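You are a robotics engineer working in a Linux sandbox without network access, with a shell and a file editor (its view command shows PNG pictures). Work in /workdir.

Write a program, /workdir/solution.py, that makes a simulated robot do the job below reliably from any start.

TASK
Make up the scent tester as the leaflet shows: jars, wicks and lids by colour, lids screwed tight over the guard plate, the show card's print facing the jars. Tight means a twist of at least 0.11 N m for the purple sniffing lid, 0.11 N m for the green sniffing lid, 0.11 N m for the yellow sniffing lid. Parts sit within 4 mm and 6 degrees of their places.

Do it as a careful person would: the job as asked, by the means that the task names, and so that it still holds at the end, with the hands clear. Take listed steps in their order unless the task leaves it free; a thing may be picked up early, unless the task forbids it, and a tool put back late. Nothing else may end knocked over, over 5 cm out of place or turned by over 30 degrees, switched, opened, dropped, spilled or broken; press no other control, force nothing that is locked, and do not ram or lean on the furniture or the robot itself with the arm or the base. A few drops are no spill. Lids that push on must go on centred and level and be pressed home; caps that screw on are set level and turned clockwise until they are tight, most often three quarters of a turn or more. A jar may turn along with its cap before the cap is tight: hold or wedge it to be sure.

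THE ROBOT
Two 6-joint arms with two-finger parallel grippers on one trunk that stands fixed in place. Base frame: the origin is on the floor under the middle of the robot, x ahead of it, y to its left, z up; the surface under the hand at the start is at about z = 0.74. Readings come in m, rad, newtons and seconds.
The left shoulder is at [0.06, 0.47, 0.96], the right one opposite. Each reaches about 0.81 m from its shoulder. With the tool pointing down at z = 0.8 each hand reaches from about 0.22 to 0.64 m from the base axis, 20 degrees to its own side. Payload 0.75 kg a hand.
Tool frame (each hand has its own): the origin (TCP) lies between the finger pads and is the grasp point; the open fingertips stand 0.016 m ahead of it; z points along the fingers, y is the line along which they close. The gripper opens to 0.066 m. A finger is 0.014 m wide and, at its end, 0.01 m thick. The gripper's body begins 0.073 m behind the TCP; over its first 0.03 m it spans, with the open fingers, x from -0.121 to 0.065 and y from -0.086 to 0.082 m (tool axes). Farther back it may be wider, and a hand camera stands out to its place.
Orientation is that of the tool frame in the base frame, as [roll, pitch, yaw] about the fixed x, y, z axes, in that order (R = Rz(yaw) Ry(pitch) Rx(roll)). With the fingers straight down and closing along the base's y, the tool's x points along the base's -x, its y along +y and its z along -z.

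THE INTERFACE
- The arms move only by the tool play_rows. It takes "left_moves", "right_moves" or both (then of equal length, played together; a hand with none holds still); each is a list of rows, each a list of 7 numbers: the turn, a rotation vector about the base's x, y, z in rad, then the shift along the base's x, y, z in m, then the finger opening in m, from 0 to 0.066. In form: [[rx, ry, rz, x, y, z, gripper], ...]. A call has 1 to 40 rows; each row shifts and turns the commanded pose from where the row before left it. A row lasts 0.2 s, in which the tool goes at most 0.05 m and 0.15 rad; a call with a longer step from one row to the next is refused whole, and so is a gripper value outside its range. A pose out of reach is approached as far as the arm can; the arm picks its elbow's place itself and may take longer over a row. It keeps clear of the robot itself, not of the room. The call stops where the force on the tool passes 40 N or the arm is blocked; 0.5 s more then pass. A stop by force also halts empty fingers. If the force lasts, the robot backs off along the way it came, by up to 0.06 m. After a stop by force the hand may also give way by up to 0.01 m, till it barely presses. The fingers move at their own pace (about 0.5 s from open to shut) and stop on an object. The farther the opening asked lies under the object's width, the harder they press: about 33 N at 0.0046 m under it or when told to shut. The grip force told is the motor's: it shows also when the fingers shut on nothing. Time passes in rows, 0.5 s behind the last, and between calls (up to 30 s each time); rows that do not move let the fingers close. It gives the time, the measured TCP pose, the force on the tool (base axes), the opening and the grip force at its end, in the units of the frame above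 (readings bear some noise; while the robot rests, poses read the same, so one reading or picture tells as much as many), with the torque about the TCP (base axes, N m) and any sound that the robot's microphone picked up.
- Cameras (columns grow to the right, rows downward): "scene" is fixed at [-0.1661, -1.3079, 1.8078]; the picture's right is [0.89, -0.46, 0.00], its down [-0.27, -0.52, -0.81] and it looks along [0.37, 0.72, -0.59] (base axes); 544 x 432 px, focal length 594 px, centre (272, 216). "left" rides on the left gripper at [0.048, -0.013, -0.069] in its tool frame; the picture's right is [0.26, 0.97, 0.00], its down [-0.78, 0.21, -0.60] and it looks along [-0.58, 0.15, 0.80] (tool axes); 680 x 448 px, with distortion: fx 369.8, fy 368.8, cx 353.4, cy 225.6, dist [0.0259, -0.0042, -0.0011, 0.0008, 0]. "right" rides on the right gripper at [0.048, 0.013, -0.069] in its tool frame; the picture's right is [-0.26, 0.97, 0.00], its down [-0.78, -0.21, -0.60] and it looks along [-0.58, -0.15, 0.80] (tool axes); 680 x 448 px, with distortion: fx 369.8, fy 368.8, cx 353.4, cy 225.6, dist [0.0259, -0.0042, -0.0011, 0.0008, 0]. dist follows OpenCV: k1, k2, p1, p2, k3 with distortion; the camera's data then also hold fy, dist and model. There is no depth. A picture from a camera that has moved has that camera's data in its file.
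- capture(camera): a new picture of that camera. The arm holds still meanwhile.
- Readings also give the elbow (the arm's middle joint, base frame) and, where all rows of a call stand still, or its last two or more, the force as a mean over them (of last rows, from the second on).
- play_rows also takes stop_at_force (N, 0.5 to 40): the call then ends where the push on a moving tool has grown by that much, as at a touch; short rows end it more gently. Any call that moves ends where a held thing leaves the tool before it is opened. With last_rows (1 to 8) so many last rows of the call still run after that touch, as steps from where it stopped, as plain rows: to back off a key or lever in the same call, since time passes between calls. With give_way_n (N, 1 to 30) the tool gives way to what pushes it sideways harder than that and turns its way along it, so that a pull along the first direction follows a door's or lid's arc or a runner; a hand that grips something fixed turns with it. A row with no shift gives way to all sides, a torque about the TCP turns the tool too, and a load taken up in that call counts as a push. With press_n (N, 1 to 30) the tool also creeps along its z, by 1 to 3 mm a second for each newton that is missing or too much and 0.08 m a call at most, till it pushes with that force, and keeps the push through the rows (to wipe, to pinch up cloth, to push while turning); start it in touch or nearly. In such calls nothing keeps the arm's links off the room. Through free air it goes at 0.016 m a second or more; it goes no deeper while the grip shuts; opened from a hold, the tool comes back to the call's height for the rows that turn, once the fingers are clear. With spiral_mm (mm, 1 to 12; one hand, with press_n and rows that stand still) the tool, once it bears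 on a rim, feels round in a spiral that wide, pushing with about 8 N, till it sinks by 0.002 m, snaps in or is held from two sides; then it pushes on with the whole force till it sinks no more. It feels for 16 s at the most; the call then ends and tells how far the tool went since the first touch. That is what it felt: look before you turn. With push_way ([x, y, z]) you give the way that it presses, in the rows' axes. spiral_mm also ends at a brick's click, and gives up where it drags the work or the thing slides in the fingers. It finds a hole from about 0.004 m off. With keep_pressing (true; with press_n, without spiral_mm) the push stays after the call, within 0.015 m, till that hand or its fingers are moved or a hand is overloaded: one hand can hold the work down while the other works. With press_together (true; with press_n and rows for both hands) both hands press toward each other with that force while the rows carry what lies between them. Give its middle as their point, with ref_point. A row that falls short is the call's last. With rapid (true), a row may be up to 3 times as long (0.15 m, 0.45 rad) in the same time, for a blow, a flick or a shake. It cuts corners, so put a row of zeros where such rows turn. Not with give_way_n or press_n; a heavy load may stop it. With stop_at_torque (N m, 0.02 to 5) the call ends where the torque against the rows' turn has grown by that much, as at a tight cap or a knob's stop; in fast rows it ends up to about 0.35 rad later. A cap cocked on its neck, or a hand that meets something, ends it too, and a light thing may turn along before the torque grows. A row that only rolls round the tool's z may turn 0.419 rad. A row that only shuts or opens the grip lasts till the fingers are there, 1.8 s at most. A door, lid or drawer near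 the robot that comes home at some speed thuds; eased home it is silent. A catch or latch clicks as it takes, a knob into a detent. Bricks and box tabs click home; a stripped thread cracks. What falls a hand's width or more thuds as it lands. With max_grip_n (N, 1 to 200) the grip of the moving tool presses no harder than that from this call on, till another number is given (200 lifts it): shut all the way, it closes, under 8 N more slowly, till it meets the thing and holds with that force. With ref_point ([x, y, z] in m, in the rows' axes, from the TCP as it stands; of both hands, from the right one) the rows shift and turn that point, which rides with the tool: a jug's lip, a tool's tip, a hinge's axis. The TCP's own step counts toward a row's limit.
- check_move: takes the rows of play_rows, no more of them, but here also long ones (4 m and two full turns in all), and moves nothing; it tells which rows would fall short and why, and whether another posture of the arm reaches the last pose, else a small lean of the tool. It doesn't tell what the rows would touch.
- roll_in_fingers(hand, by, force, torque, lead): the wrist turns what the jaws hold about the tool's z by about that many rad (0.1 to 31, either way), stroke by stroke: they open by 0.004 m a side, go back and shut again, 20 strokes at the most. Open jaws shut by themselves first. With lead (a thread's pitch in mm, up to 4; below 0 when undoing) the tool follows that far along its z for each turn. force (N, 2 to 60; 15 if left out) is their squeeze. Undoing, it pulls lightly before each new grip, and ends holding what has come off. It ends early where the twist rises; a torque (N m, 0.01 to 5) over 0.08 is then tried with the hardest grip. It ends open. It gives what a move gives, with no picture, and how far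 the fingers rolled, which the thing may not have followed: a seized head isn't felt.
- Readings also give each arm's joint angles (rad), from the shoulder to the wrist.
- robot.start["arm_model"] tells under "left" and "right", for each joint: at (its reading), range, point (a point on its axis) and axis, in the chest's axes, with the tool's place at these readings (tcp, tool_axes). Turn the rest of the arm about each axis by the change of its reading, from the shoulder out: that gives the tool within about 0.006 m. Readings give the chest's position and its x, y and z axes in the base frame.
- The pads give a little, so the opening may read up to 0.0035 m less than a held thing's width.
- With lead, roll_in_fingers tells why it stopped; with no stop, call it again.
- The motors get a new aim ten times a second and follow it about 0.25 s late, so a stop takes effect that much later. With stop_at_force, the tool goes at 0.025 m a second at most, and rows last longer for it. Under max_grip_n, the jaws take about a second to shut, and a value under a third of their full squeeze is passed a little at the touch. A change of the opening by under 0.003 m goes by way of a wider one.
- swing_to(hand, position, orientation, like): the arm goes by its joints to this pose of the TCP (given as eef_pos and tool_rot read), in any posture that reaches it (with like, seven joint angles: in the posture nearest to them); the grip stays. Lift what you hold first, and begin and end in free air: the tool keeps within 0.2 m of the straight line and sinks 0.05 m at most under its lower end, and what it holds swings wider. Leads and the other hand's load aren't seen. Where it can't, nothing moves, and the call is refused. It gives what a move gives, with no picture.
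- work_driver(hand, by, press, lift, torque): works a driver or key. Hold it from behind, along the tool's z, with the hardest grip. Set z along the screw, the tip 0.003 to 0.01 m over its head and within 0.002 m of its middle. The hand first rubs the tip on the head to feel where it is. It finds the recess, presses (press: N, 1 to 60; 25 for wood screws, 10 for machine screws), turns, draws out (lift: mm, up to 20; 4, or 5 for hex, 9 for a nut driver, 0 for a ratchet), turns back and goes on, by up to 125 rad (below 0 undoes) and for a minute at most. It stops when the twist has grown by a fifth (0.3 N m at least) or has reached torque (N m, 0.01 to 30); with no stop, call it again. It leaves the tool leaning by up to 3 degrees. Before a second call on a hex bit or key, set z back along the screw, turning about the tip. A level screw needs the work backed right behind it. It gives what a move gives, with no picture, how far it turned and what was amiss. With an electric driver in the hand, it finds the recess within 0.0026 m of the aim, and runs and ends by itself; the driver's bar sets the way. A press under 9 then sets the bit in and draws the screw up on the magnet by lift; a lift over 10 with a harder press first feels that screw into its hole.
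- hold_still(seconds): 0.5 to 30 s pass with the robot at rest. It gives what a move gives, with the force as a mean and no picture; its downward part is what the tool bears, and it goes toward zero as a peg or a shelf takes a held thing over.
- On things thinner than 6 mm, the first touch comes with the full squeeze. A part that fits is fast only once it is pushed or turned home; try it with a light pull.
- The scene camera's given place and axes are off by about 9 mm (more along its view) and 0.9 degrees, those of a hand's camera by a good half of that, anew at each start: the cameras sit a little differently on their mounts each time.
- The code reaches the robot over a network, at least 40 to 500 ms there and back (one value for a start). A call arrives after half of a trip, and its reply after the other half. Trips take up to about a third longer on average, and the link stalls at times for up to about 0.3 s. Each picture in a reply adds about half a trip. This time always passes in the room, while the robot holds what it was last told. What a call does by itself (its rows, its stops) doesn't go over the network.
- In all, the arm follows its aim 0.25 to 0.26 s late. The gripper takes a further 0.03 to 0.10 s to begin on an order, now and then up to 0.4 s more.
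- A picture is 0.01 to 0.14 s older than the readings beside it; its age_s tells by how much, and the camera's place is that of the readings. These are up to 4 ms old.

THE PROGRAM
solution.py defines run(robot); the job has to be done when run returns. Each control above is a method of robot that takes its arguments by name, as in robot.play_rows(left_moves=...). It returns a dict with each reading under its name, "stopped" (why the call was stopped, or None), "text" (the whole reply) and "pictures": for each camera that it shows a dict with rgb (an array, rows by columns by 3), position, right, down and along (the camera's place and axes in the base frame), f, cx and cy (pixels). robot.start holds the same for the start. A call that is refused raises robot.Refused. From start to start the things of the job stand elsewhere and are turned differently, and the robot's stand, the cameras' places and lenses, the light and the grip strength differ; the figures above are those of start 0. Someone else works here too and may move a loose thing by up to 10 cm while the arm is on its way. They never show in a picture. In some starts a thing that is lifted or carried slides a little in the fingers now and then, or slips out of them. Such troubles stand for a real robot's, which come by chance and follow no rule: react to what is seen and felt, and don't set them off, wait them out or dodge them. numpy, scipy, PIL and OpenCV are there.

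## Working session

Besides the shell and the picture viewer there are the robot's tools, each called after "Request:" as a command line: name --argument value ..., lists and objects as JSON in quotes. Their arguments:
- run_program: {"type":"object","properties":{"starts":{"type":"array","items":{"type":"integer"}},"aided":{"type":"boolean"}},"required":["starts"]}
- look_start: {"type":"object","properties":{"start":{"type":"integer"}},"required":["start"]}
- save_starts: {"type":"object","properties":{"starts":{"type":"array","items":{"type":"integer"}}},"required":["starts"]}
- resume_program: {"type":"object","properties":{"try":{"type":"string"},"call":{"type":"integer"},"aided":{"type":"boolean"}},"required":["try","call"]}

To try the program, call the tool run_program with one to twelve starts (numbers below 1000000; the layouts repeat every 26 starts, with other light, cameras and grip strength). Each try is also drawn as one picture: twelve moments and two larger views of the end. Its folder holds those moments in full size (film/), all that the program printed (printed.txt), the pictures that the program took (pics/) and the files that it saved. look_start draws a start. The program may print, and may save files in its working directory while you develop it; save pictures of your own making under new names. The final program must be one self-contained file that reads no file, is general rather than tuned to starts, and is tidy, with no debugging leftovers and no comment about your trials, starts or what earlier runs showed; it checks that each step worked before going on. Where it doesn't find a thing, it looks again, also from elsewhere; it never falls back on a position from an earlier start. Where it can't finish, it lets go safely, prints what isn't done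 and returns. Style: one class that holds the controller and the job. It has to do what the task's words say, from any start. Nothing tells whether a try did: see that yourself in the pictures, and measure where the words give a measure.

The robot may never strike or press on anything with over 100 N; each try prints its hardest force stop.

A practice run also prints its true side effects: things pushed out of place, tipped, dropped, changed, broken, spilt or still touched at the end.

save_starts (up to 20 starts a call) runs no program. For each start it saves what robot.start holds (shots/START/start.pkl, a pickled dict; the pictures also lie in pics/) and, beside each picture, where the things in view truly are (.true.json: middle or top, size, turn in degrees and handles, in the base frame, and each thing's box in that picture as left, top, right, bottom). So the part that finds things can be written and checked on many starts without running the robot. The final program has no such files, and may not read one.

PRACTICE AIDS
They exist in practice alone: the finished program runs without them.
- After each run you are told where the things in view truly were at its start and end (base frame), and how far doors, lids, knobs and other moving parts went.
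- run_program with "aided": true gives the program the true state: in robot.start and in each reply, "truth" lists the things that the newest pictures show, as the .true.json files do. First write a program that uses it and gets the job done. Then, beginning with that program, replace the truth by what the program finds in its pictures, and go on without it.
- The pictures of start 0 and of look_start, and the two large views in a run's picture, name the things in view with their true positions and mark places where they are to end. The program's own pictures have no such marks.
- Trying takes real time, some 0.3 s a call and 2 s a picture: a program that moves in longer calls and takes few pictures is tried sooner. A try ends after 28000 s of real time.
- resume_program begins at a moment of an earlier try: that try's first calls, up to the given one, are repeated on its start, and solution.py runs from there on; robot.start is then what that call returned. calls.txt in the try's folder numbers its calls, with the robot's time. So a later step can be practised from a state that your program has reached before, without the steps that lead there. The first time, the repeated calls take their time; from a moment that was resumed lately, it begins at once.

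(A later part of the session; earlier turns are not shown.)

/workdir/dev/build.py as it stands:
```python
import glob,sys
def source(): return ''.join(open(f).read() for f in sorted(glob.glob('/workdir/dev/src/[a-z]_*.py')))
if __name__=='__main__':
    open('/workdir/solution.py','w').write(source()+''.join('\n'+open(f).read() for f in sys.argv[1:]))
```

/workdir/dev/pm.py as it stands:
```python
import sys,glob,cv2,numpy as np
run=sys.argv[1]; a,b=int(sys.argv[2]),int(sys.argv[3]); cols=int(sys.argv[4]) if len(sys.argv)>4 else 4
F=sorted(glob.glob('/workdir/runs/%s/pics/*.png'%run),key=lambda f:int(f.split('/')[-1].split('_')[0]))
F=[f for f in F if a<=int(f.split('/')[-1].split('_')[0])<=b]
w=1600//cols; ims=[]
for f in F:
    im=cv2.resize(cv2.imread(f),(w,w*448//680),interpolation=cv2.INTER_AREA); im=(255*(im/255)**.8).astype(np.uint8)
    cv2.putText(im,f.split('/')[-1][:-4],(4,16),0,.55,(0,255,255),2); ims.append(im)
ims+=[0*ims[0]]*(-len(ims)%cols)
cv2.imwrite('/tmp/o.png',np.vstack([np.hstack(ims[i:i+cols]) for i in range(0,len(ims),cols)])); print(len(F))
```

View /tmp/o.png

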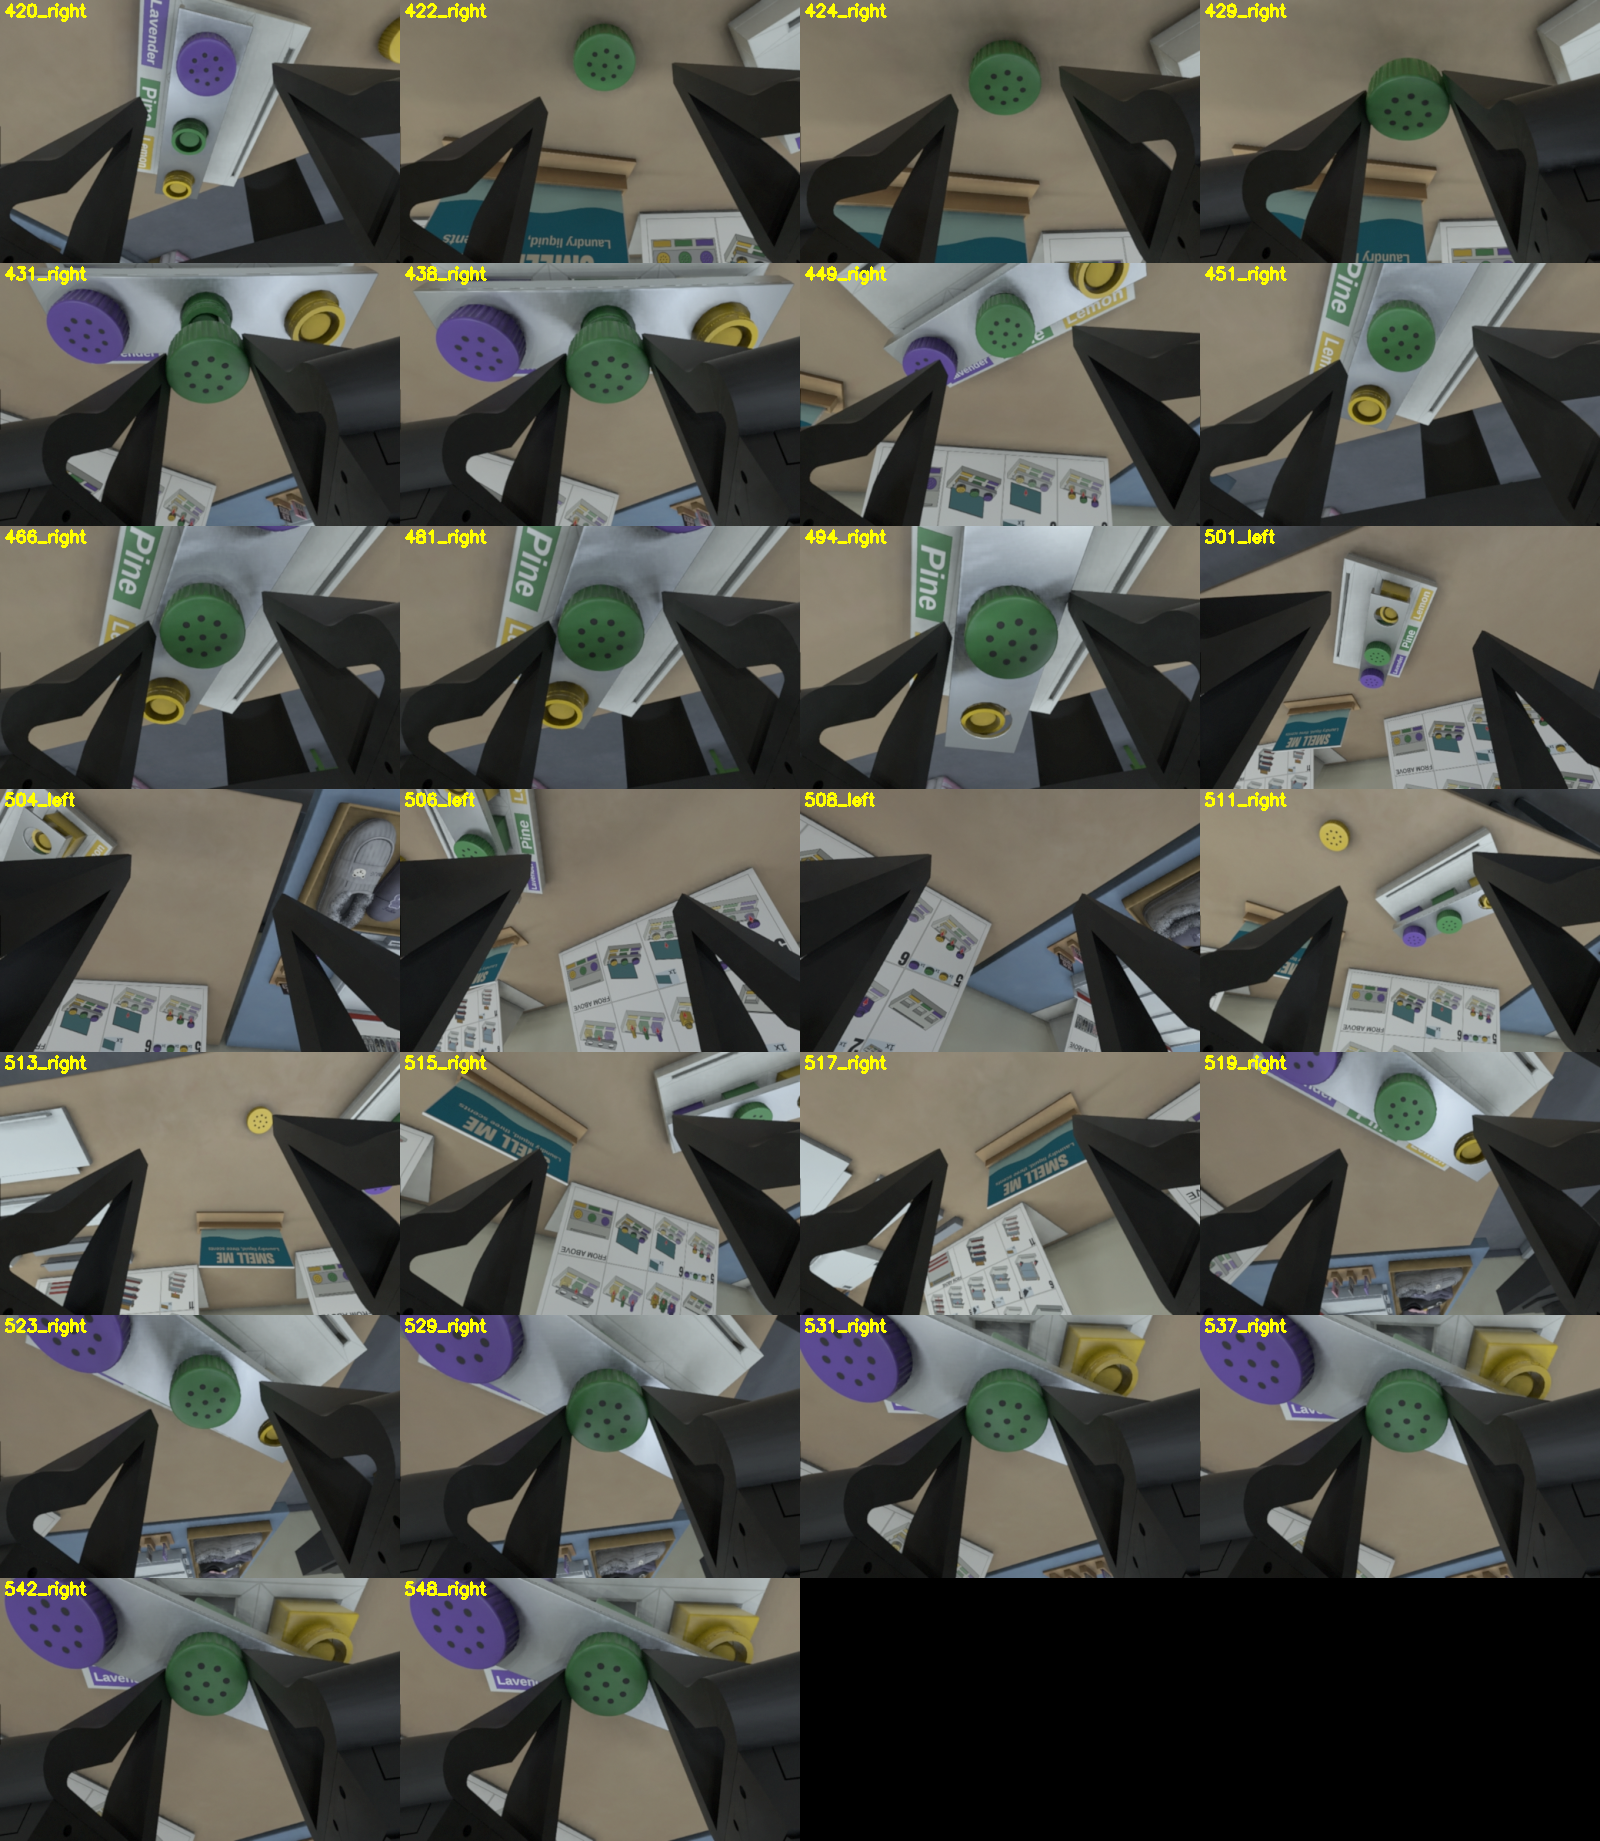

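```bash
cd /workdir/runs; ls 039_start1045/pics | grep png | tr '\n' ' ' | cut -c900-; echo; awk '$1>=370 && $1<=560' 039_start1045/calls.txt | awk '{printf "%s:%s:%s ", $1,$2,substr($4,1,1)} END{print ""}' | fold -w 200; cd ../dev; python3 pm.py 039_start1045 425 620
```

```text
png 252_left.png 254_left.png 256_left.png 262_left.png 264_left.png 267_left.png 276_left.png 279_right.png 282_right.png 286_right.png 289_right.png 296_right.png 298_right.png 300_right.png 304_right.png 307_right.png 313_right.png 325_right.png 328_right.png 331_right.png 336_right.png 338_right.png 340_right.png 349_right.png 351_right.png 359_right.png 369_right.png 378_right.png 387_right.png 395_right.png 405_right.png 419_right.png 429_right.png 431_right.png 433_right.png 438_right.png 440_right.png 442_right.png 451_right.png 453_right.png 467_right.png 485_right.png 494_right.png 503_right.png 512_right.png 519_right.png 535_right.png 542_left.png 544_left.png 546_left.png 548_left.png 551_right.png 553_right.png 555_right.png 557_right.png 560_right.png 573_right.png 581_right.png 583_right.png 589_right.png 599_right.png 601_right.png 615_right.png 628_right.png 644_right.png 653_right.png 655_right.png 658_right.png 663_right.png 666_right.png 671_right.png 679_right.png 681_right.png 695_right.png 708_right.png 720_right.png 728_right.png 732_right.png 734_right.png 740_right.png 743_right.png 744_left.png 746_left.png 749_left.png 758_left.png 761_left.png 762_right.png 764_left.png 765_right.png 766_left.png 772_left.png 776_left.png 782_left.png 783_right.png 786_left.png 787_right.png 790_left.png 791_right.png 793_left.png 794_right.png 799_right.png 

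370:670.5:p 371:672.2:p 372:673.8:p 373:674.9:p 374:676.1:p 375:680.7:p 376:680.8:c 377:682.4:p 378:685.0:p 379:686.7:p 380:688.0:p 381:689.2:p 382:690.2:p 383:691.5:p 384:693.7:p 385:695.1:p 386:695.
2:c 387:698.5:p 388:698.6:c 389:700.6:p 390:700.8:c 391:702.3:p 392:703.6:p 393:704.8:p 394:706.5:p 395:706.6:c 396:710.6:p 397:710.7:c 398:712.2:p 399:712.4:c 400:714.3:p 401:715.6:p 402:717.4:p 403:
718.4:p 404:719.6:p 405:721.8:p 406:723.1:p 407:723.2:c 408:729.2:p 409:729.3:c 410:731.4:p 411:734.1:p 412:736.9:p 413:739.8:p 414:742.6:p 415:745.4:p 416:748.3:p 417:750.3:p 418:751.3:p 419:752.6:p 
420:761.2:p 421:764.3:p 422:764.4:c 423:765.9:p 424:767.2:p 425:768.4:p 426:769.7:p 427:770.9:p 428:773.5:p 429:776.4:p 430:779.2:p 431:782.1:p 432:784.9:p 433:787.8:p 434:789.8:p 435:790.8:p 436:792.
1:p 437:800.9:p 438:804.0:p 439:804.1:c 440:805.6:p 441:808.2:p 442:811.6:p 443:813.2:p 444:814.8:p 445:815.9:p 446:817.1:p 447:821.1:p 448:821.3:c 449:823.2:p 450:824.4:p 451:826.3:p 452:827.8:p 453:
829.0:p 454:831.5:p 455:832.5:p 456:834.4:p 457:834.5:c 458:837.0:p 459:839.0:p 460:840.6:p 461:841.8:p 462:844.0:p 463:845.1:p 464:846.9:p 465:847.0:c 466:848.4:p 467:849.5:p 468:851.7:p 469:852.7:p 
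470:861.6:p 471:864.8:p 472:864.9:c 473:866.6:p 474:867.8:p 475:869.1:p 476:870.3:p 477:871.5:p 478:872.8:p 479:874.0:p 480:875.3:p 481:884.1:p 482:887.1:p 483:888.1:p 484:889.4:p 485:898.1:p 486:901.
1:p 487:901.2:c 488:904.0:p 489:905.2:p 490:907.5:p 491:908.5:p 492:913.1:p 493:916.4:p 494:916.5:c 495:918.9:p 496:919.0:c 497:921.6:p 498:921.7:c 499:925.1:p 500:925.2:c 501:928.7:p 502:931.6:p 503:
931.7:c 504:934.0:p 505:934.2:c 506:936.7:p 507:936.9:c 508:940.3:p 509:940.4:c 510:955.6:p 511:955.8:c 512:957.7:p 513:958.9:p 514:960.1:p 515:961.4:p 516:962.6:p 517:963.9:p 518:972.5:p 519:975.6:p 
520:976.6:p 521:977.8:p 522:986.5:p 523:989.5:p 524:989.6:c 525:991.2:p 526:992.4:p 527:994.1:p 528:1002.9:p 529:1006.0:p 530:1007.6:p 531:1007.7:c 532:1012.2:p 533:1012.4:c 534:1014.0:p 535:1015.2:p 
536:1016.5:p 537:1017.7:p 538:1019.0:p 539:1019.1:c 540:1021.0:p 541:1025.8:p 542:1027.0:p 543:1031.9:p 544:1033.7:p 545:1034.8:p 546:1036.0:p 547:1038.2:p 548:1039.5:p 549:1039.6:c 550:1044.1:p 551:1
044.2:c 552:1046.9:p 553:1049.5:p 554:1052.3:p 555:1055.2:p 556:1058.0:p 557:1060.9:p 558:1063.7:p 559:1065.8:p 560:1066.8:p 
31
```

View /tmp/o.png

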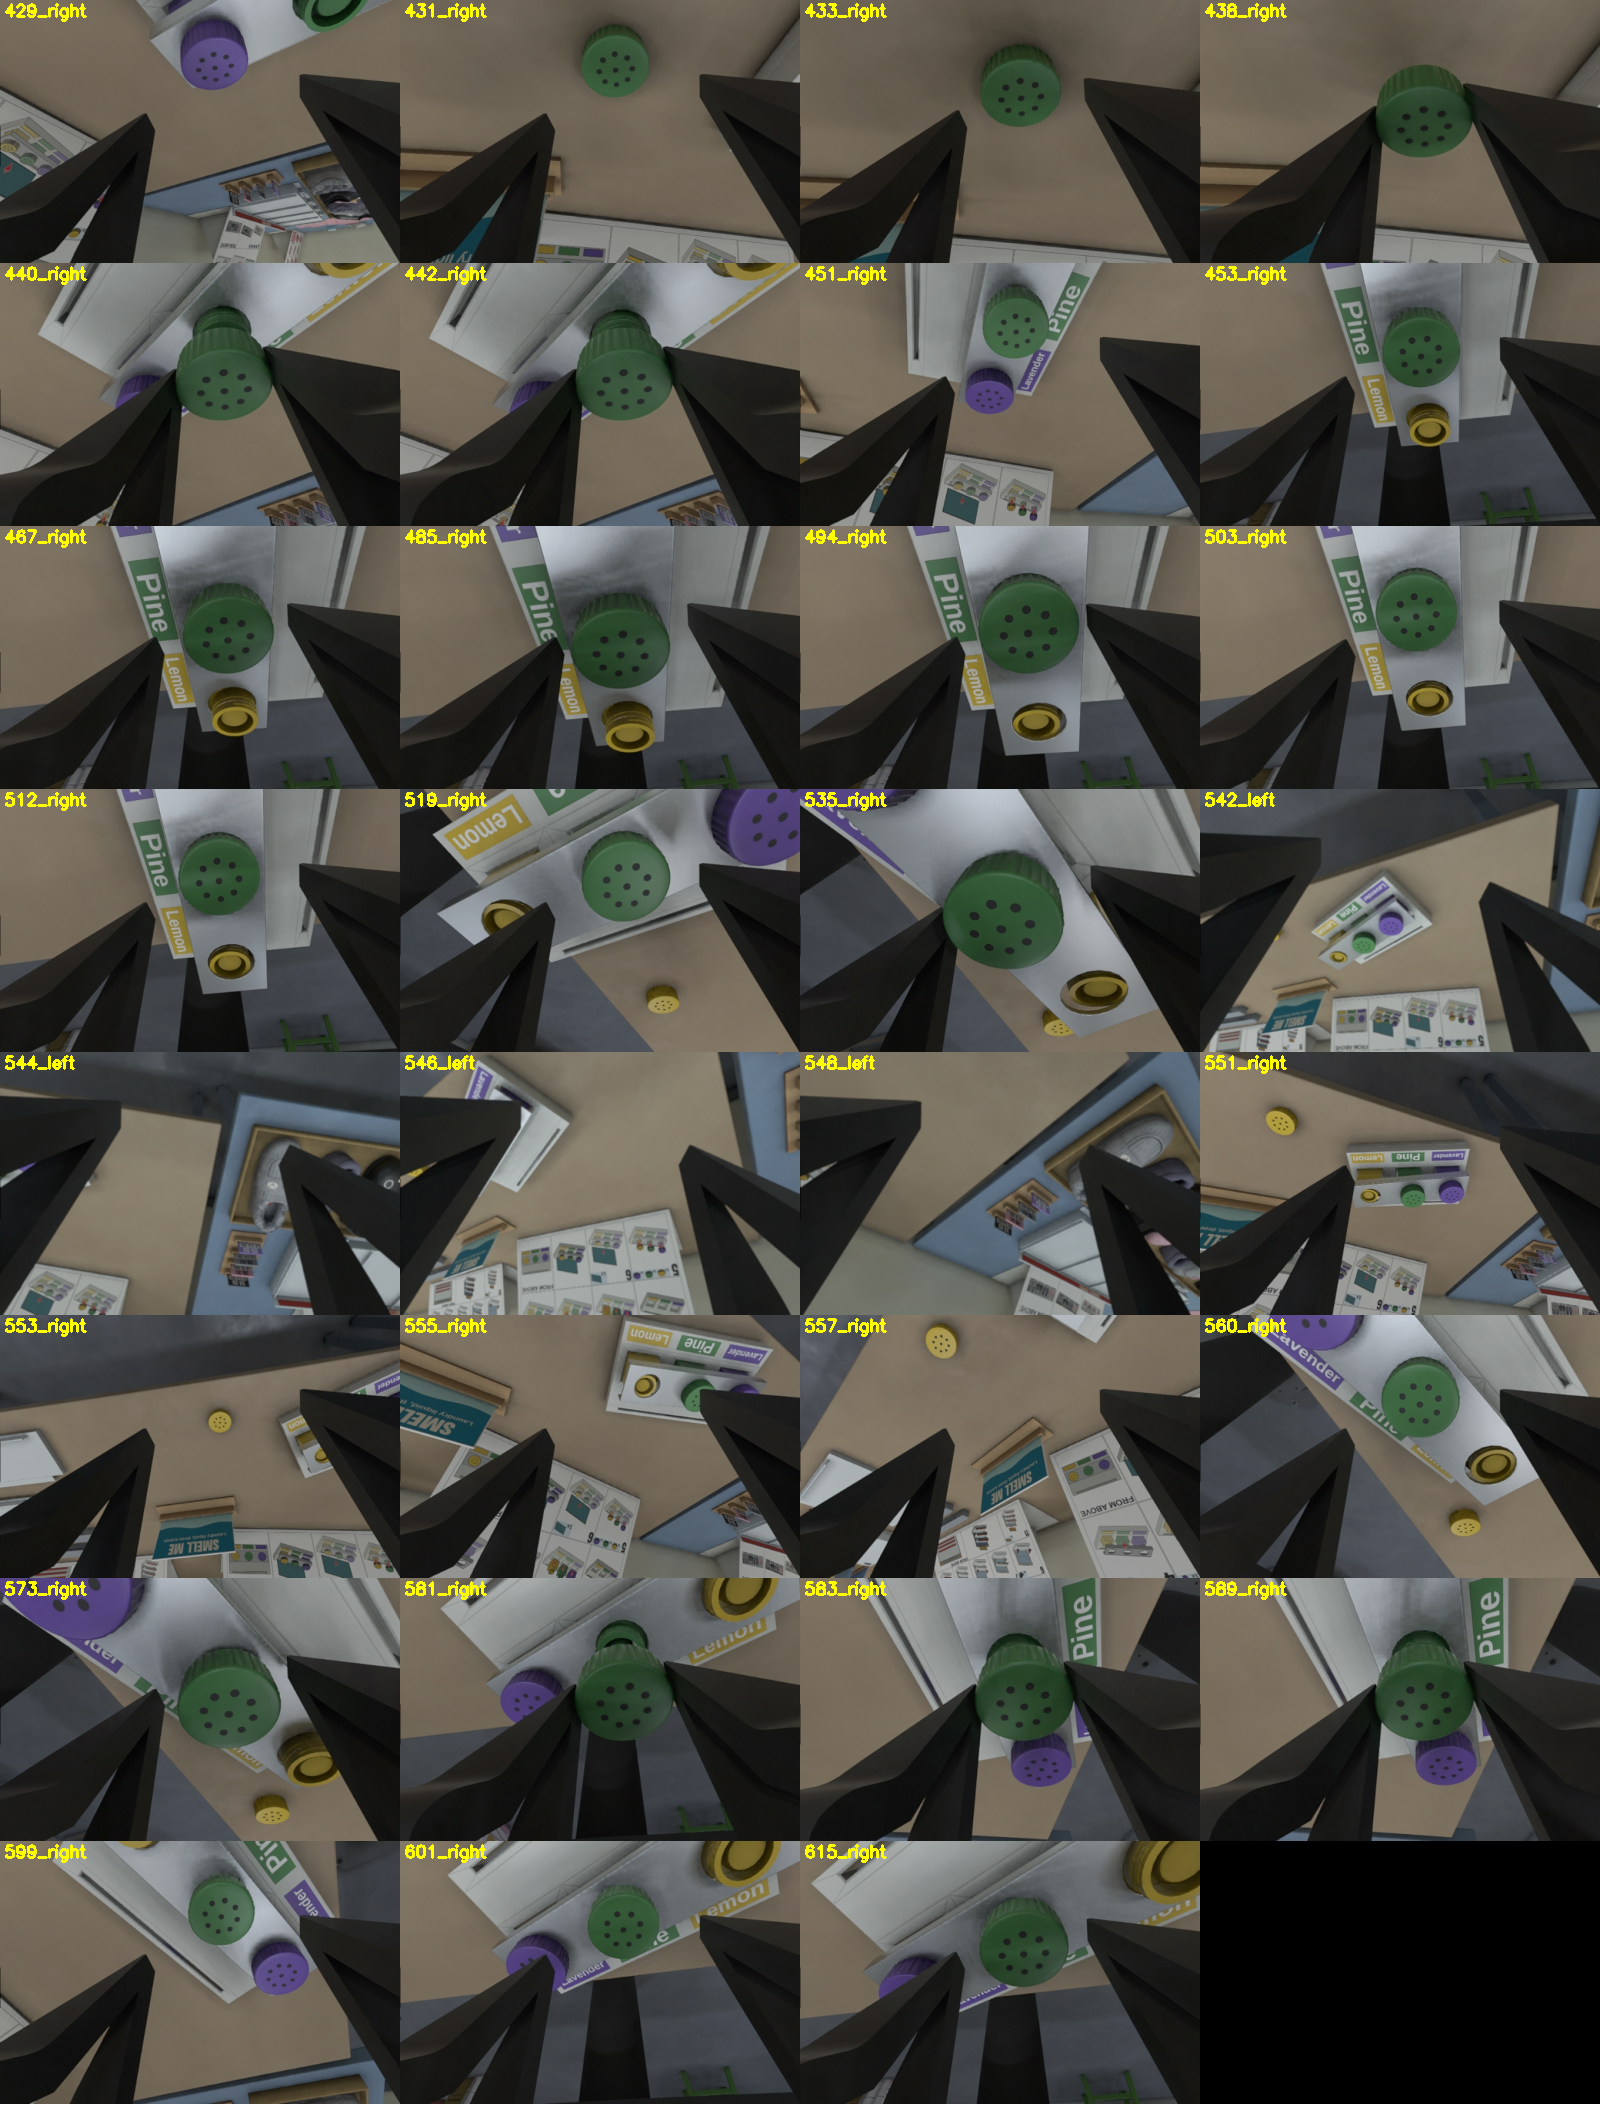

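```bash
cd /workdir/runs; grep -hE 'wrist_torque|sight .* lid|plan_stroke' 038_start311/log.txt | sed -E 's/ +/ /g' | cut -c1-170 | head -60; cat ../dev/src/g_plan.py | sed -n '/def plan_stroke/,/^    def [a-oq-z]/p'; sed -n 60,106p ../dev/src/c_pictures.py
```

```text
 249 p78 452.2 sight purple lid share 0.75 met 51 n1 r[ 0.0 0.0 -0.0] t[ 0.2 -0.1 0.9]
 251 p79 454.2 sight purple lid share 0.96 met 65 n1 r[ -0.0 -0.0 0.0] t[ -0.1 0.2 -0.3]
 275 p83 493.2 sight purple lid share 1.00 met 68 n2 r[ 0.8 -2.8 0.0] t[ -0.3 0.1 1.9] seat r[ 2.5 -1.5 0.0] t[ -0.3 -0.1 7.6]
 275 p83 493.2 plan_stroke ======== purple lid right n 51 tilt 0
 277 p84 499.4 sight purple lid share 0.99 met 54 n2 r[ -1.1 1.4 -0.0] t[ 1.0 0.0 -1.1] seat r[ 0.8 -1.2 0.0] t[ 0.4 0.6 6.5]
 281 p84 507.9 wrist_torque 0.09 turned 1.4 g 14 p [ -0.60 0.20 15.40]
 282 p84 510.6 wrist_torque 0.06 turned 2.3 g 14 p [ -0.60 0.10 15.40]
 283 p84 513.4 wrist_torque 0.04 turned 3.2 g 14 p [ -0.10 -0.00 15.00]
 284 p84 516.2 wrist_torque 0.08 turned 4.1 g 13 p [ 0.60 0.60 14.40]
 285 p84 519.1 wrist_torque 0.03 turned 5.0 g 14 p [ 0.70 0.00 13.90]
 286 p84 521.1 wrist_torque 0.08 turned 5.5 g 14 p [ 0.40 -0.30 13.60]
 291 p85 535.3 sight purple lid share 1.00 met 65 n2 r[ 0.1 0.4 -0.0] t[ 0.0 -0.2 -2.3] seat r[ 0.6 -0.9 0.0] t[ 0.5 0.4 4.2]
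 294 p85 542.1 wrist_torque 0.02 turned 6.4 g 13 p [ -0.20 -0.20 12.30]
 295 p85 544.9 wrist_torque 0.03 turned 7.3 g 13 p [ -0.10 0.10 11.80]
 296 p85 547.7 wrist_torque 0.02 turned 8.2 g 13 p [ 0.30 0.60 10.90]
 297 p85 550.5 wrist_torque 0.02 turned 9.1 g 14 p [ 0.60 0.30 10.50]
 298 p85 553.4 wrist_torque 0.06 turned 10.0 g 14 p [ 0.60 -0.40 10.20]
 299 p85 555.4 wrist_torque 0.01 turned 10.5 g 13 p [ 0.40 -0.40 10.10]
 304 p86 569.2 sight purple lid share 1.00 met 59 n2 r[ -0.0 0.0 -0.0] t[ -0.0 0.0 -2.3] seat r[ 0.5 -0.9 -0.0] t[ 0.5 0.5 1.8]
 309 p86 578.7 wrist_torque 0.09 turned 11.4 g 13 p [ 1.10 0.10 11.00]
 310 p86 580.3 wrist_torque 0.08 turned 11.7 g 14 p [ 1.30 0.10 11.00]
 311 p86 581.9 wrist_torque 0.08 turned 12.0 g 13 p [ 1.10 0.30 10.80]
 312 p86 583.5 wrist_torque 0.14 turned 12.3 g 13 p [ 0.70 0.40 10.60]
 313 p86 585.1 wrist_torque 0.20 turned 12.6 g 13 p [ 0.20 0.70 10.20]
 314 p86 586.7 wrist_torque 0.40 turned 12.9 g 16 p [ 0.20 1.00 10.00]
 318 p87 595.5 sight purple lid share 1.00 met 59 n2 r[ 0.4 0.6 0.0] t[ 0.1 0.1 -1.1] seat r[ 0.4 -0.1 0.0] t[ 0.5 0.6 0.7]
 323 p87 603.8 wrist_torque 0.12 turned 13.0 g 13 p [ 0.30 0.90 11.10]
 324 p87 605.0 wrist_torque 0.47 turned 13.1 g 14 p [ 0.40 0.90 10.80]
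 329 p88 611.2 sight purple lid share 1.00 met 60 n2 r[ 0.0 0.5 -0.0] t[ -0.1 -0.1 0.6] seat r[ 0.1 0.3 -0.0] t[ 0.5 0.5 1.4]
 331 p89 617.0 sight green lid share 0.91 met 62 n1 r[ -0.0 0.0 0.0] t[ -0.3 0.1 1.2]
 333 p90 618.6 sight green lid share 0.96 met 65 n1 r[ -0.0 0.0 -0.0] t[ -0.3 -0.2 -0.2]
 352 p94 650.6 sight green lid share 1.00 met 68 n2 r[ 0.4 -0.8 0.0] t[ -0.3 -0.3 1.2] seat r[ 0.8 -0.3 -0.0] t[ 0.0 -0.5 6.9]
 352 p94 650.6 plan_stroke ======== green lid right n 51 tilt 0
 354 p95 656.4 sight green lid share 1.00 met 60 n2 r[ -0.5 1.4 0.0] t[ 1.1 0.2 -0.3] seat r[ -0.5 0.4 0.0] t[ 0.7 0.5 6.6]
 359 p95 666.0 wrist_torque 0.05 turned 1.4 g 14 p [ 0.40 0.80 17.10]
 360 p95 668.8 wrist_torque 0.02 turned 2.3 g 13 p [ 0.50 1.10 16.50]
 361 p95 671.6 wrist_torque 0.08 turned 3.2 g 14 p [ 0.50 0.80 16.10]
 362 p95 674.5 wrist_torque 0.00 turned 4.1 g 14 p [ 0.00 0.40 15.40]
 363 p95 677.3 wrist_torque 0.04 turned 5.0 g 13 p [ -0.10 0.60 15.00]
 364 p95 679.3 wrist_torque -0.01 turned 5.5 g 13 p [ 0.00 0.40 14.70]
 369 p96 694.0 sight green lid share 1.00 met 62 n2 r[ 0.3 -0.6 0.0] t[ -0.3 -0.3 -2.6] seat r[ 0.1 0.2 0.0] t[ 0.7 0.1 4.0]
 372 p96 700.8 wrist_torque 0.09 turned 6.4 g 14 p [ -0.20 -0.10 11.90]
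 373 p96 703.7 wrist_torque 0.08 turned 7.3 g 13 p [ -0.20 0.10 12.30]
 374 p96 706.5 wrist_torque 0.06 turned 8.2 g 14 p [ 0.20 -0.10 10.80]
 375 p96 709.3 wrist_torque 0.01 turned 9.1 g 14 p [ 0.40 0.10 11.00]
 376 p96 712.1 wrist_torque 0.05 turned 10.0 g 14 p [ 0.20 -0.10 11.20]
 377 p96 714.1 wrist_torque 0.04 turned 10.5 g 13 p [ 0.30 -0.20 11.20]
 382 p97 728.4 sight green lid share 1.00 met 60 n2 r[ -0.4 -0.6 -0.0] t[ 0.0 0.2 -2.1] seat r[ 0.2 -0.5 0.0] t[ 0.6 0.3 1.8]
 385 p97 735.1 wrist_torque -0.00 turned 11.4 g 14 p [ -0.10 0.00 9.60]
 386 p97 736.7 wrist_torque 0.03 turned 11.7 g 13 p [ -0.60 0.00 9.50]
 387 p97 738.3 wrist_torque 0.09 turned 12.0 g 13 p [ -0.30 0.60 9.60]
 388 p97 739.9 wrist_torque 0.12 turned 12.3 g 14 p [ -0.20 0.70 9.50]
 389 p97 741.5 wrist_torque 0.25 turned 12.6 g 13 p [ -0.00 1.10 8.50]
 390 p97 743.6 wrist_torque 0.15 turned 12.9 g 13 p [ 0.20 1.00 8.50]
 391 p97 745.2 wrist_torque 0.34 turned 13.2 g 15 p [ 0.40 1.00 8.00]
 395 p98 754.6 sight green lid share 1.00 met 61 n2 r[ 0.3 0.2 0.0] t[ -0.0 -0.1 -1.3] seat r[ 0.3 -0.2 -0.0] t[ 0.6 0.2 0.5]
 397 p98 758.7 wrist_torque 0.36 turned 13.3 g 14 p [ -0.30 -0.50 9.10]
 402 p99 764.9 sight green lid share 1.00 met 66 n2 r[ 0.1 0.7 0.0] t[ 0.1 0.2 0.9] seat r[ -0.1 0.4 0.0] t[ 0.6 0.4 1.4]
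 404 p100 771.5 sight yellow lid share 0.93 met 63 n1 r[ 0.0 0.0 -0.0] t[ -0.5 0.3 0.8]
 407 p101 774.8 sight yellow lid share 0.87 met 59 n1 r[ 0.0 0.0 -0.0] t[ 0.2 -0.2 0.1]
    def plan_stroke(self, lid):
        """The hand that best turns a lid, and its tool poses through one clockwise stroke, from the lid's foot."""
        options = []
        for hand, tilt in product(HANDS, TILTS[(TILTS >= 0) & (TILTS < 0.7)]):
            azimuths = azimuth_from(hand, lid.pose[:3, 3]) + np.arange(2.5, -2.55, -0.1)
            stroke = shift(z=(10.5 + 3 * np.sin(tilt)) * MM) @ pointing_down(azimuths, tilt) @ shift(z=-PINCH)
            cost = self.grasp_cost(hand, lid, shift(*(self.base.pose @ lid.home)[:3, 3]) @ stroke, 0.056)
            bounds = np.flatnonzero(np.diff(np.r_[0, cost < 1.6, 0])).reshape(-1, 2)
            options += [(40 / (end - start - 1) + (tilt / 0.45) ** 2 + cost[start:end].mean(), hand, stroke[start:end])
                        for start, end in bounds if end - start > 5]
        if not options:
            raise RuntimeError(f"no hand has room to turn the {lid.name}")
        return min(options, key=lambda option: option[0])[1:]

    def plan_onlooker(self, hand, thing, descent=0.0):
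        """A tool pose from which a free hand sees the face of a thing that the other one is to lower by a descent."""
        target, other = thing.pose[:3, 3] + (0.015 - descent) * UP, self.hand_cloud(OTHER[hand])
        tools = self.viewpoints(hand, target, (0.24, 0.28, 0.32))
        tools = tools[self.gaps(tools, hand_points(OPEN), None, np.vstack([other, other - descent * UP])).min(1) > 0.03]
        if not len(tools):
            raise RuntimeError(f"the {hand} hand has no room to look at the {thing.name}")
        sight = (tools @ self.arms[hand].mount)[:, :3, 3] - target
        distance = norm(sight, axis=1)
        facing = sight @ thing.pose[:3, :3] @ thing.shape.face / distance
        merit = np.minimum(abs(facing), 0.6) + 0.1 * (facing > 0) - abs(sight[:, 2] / distance - 0.65) - 1.5 * distance
        return tools[(merit - 0.1 * self.strain(hand, tools)).argmax()]
def colour_maps(rgb):
    """A mask for each colour of the palette."""
    hue, saturation, value = cv2.split(cv2.cvtColor(cv2.GaussianBlur(rgb, (0, 0), 0.8), cv2.COLOR_RGB2HSV))
    maps = {}
    for name, (hue_low, hue_high, low, high, gap) in PALETTE.items():
        mask = (hue >= hue_low) & (hue <= hue_high) & (saturation >= low) & (saturation <= high)
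        mask &= value > {"pale": 75, "grey": 45}.get(name, 12)
        mask = cv2.morphologyEx(mask.astype(np.uint8), cv2.MORPH_OPEN, np.ones((3, 3)))
        maps[name] = cv2.morphologyEx(mask * np.uint8(255), cv2.MORPH_CLOSE, np.ones((gap, gap)))
    return maps


def best_of(fits):
    return max(fits, key=lambda fit: fit.met * fit.share, default=None)


def trace_edges(view, points, tangents, inwards, colours, reach):
    """Looks across each predicted edge sample (camera frame) for the edge itself.

    Gives the found pixel, the inward normal in the picture and whether an edge was found."""
    pixels = project(view, points)
    along = project(view, points + 1e-4 * tangents) - pixels
    along /= norm(along, axis=1, keepdims=True) + 1e-12
    normals = along[:, ::-1] * (1, -1)
    normals *= np.sign(((project(view, points + 1e-4 * inwards) - pixels) * normals).sum(1, keepdims=True))
    steps = np.arange(-reach - 3, reach + 3.1, 0.5)
    line = pixels[:, None] + steps[:, None] * normals[:, None]
    profile = sum(sample(view.rgb, line + k * along[:, None], cv2.INTER_CUBIC) for k in (-1.2, 0, 1.2)) / 3
    slope = 2 * gaussian_filter1d(profile, 1.6, axis=1, order=1)
    strength = norm(slope, axis=2)
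    fitting = np.where((colours == "bright")[:, None], slope.sum(2) > 0, 1.0)
    for colour in set(colours) & set(view.maps):
        rows = colours == colour
        shown = sample(view.maps[colour], line[rows]) / 255
        fitting[rows] = np.roll(shown, -5, 1) - np.roll(shown, 5, 1)
        if colour == "pale":
            fitting[rows] += slope[rows].min(2) > 8
        if colour in TINTS and reach <= 4:
            tint = profile[rows] @ TINTS[colour] / (profile[rows].mean(2) + 10)
            fitting[rows] += np.roll(tint, -4, 1) - np.roll(tint, 4, 1) > 0.06
    peaks = (strength >= np.roll(strength, 1, 1)) & (strength > np.roll(strength, -1, 1)) & (strength > 2.5)
    merit = peaks * (abs(steps) <= reach) * (fitting > 0.4) * np.sqrt(strength) * np.exp(-(steps / reach) ** 2)
    best, rows = merit.argmax(1).clip(1, len(steps) - 2), np.arange(len(points))
    before, top, after = (strength[rows, best + k] for k in (-1, 0, 1))
    offset = steps[best] + 0.25 * (before - after) / np.minimum(before - 2 * top + after, -1e-6)
    found = pixels + offset[:, None] * normals
    return found, normals, (merit[rows, best] > 0) & (sample(view.open, found) > 0.9)
```

```bash
cd /workdir/dev; python3 build.py hooks.py
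```

```text
(no output)
```

Request:
run_program --starts '[1045,1047]' --aided true

```text
start 1045: the program ran to its end; ended at 1089 s after 581 calls; force stops 0; side effects: none; picture: runs/040_start1045/film.png
truly, at the start (base frame, m): tester base middle [0.501, -0.092, 0.754], turned 178.0 degrees; purple scent jar middle [0.673, 0.085, 0.77], turned 76.0 degrees; purple scent wick middle [0.576, 0.174, 0.762], turned 62.0 degrees; green scent jar middle [0.452, 0.105, 0.77], turned -156.0 degrees; green scent wick middle [0.673, 0.159, 0.762], turned 64.0 degrees; yellow scent jar middle [0.546, 0.081, 0.77], turned -143.0 degrees; yellow scent wick middle [0.48, 0.167, 0.762], turned 37.0 degrees; guard plate middle [0.679, -0.161, 0.747], turned -102.0 degrees; teal show card middle [0.687, -0.373, 0.801], turned -88.0 degrees; purple sniffing lid middle [0.526, -0.365, 0.748], turned -124.0 degrees; green sniffing lid middle [0.553, -0.254, 0.748], turned -75.0 degrees; yellow sniffing lid middle [0.469, -0.291, 0.748], turned 78.0 degrees; small left-foot grey bear slipper middle [0.487, 0.361, 0.773], turned -88.0 degrees; small right-foot purple rabbit slipper middle [0.488, 0.458, 0.768], turned 85.0 degrees
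truly, at the end (base frame, m): tester base middle [0.501, -0.092, 0.754], turned 178.0 degrees; purple scent jar middle [0.568, -0.084, 0.782], turned -2.0 degrees; green scent jar middle [0.501, -0.082, 0.782], turned 177.0 degrees; yellow scent jar middle [0.435, -0.08, 0.782], turned 177.0 degrees; guard plate middle [0.502, -0.082, 0.792], turned 179.0 degrees; teal show card middle [0.499, -0.148, 0.807], turned 178.0 degrees; purple sniffing lid middle [0.568, -0.084, 0.809], turned -19.0 degrees; green sniffing lid middle [0.501, -0.082, 0.809], turned -48.0 degrees; yellow sniffing lid middle [0.435, -0.08, 0.809], turned 121.0 degrees
The scent tester is made up.
581 calls 134 pics cpu 121

start 1047: the program ran to its end; ended at 1299 s after 564 calls; force stops 0; side effects: none; picture: runs/040_start1047/film.png
truly, at the start (base frame, m): tester base middle [0.438, -0.029, 0.754], turned 136.0 degrees; purple scent jar middle [0.641, 0.184, 0.77], turned 30.0 degrees; purple scent wick middle [0.651, 0.266, 0.762], turned 134.0 degrees; green scent jar middle [0.396, 0.13, 0.77], turned 175.0 degrees; green scent wick middle [0.51, 0.161, 0.762], turned 42.0 degrees; yellow scent jar middle [0.429, 0.205, 0.77], turned 98.0 degrees; yellow scent wick middle [0.45, 0.265, 0.762], turned 0.0 degrees; guard plate middle [0.598, 0.017, 0.747], turned -92.0 degrees; teal show card middle [0.617, -0.267, 0.801], turned -98.0 degrees; purple sniffing lid middle [0.437, -0.316, 0.748], turned 14.0 degrees; green sniffing lid middle [0.49, -0.218, 0.748], turned 134.0 degrees; yellow sniffing lid middle [0.403, -0.219, 0.748], turned 120.0 degrees; small left-foot grey bear slipper middle [0.387, 0.461, 0.773], turned -88.0 degrees; purple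 size ticket middle [0.541, 0.455, 0.767], turned -90.0 degrees; grey size ticket middle [0.577, 0.455, 0.767], turned -90.0 degrees; tester leaflet middle [0.805, 0.07, 0.873], turned -86.0 degrees
truly, at the end (base frame, m): tester base middle [0.438, -0.029, 0.754], turned 135.0 degrees; purple scent jar middle [0.492, -0.069, 0.782], turned 45.0 degrees; green scent jar middle [0.445, -0.022, 0.782], turned 135.0 degrees; yellow scent jar middle [0.398, 0.024, 0.782], turned 44.0 degrees; guard plate middle [0.445, -0.023, 0.792], turned -45.0 degrees; teal show card middle [0.395, -0.073, 0.807], turned 135.0 degrees; purple sniffing lid middle [0.492, -0.069, 0.809], turned 71.0 degrees; green sniffing lid middle [0.445, -0.022, 0.809], turned 165.0 degrees; yellow sniffing lid middle [0.398, 0.024, 0.809], turned 175.0 degrees; small left-foot grey bear slipper middle [0.387, 0.461, 0.773], turned -88.0 degrees; deep shelf board middle [0.396, -0.638, 0.753], turned -90.0 degrees; purple size ticket middle [0.541, 0.455, 0.767], turned -90.0 degrees; grey size ticket middle [0.577, 0.455, 0.767], turned -90.0 degrees; ticket holder middle [0.595, 0.455, 0.75], turned -90.0 degrees; shallow shelf board middle [0.531, -0.638, 0.753], turned -90.0 degrees; pink size ticket middle [0.613, 0.455, 0.767], turned -90.0 degrees
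The scent tester is made up.
564 calls 119 pics cpu 97
```

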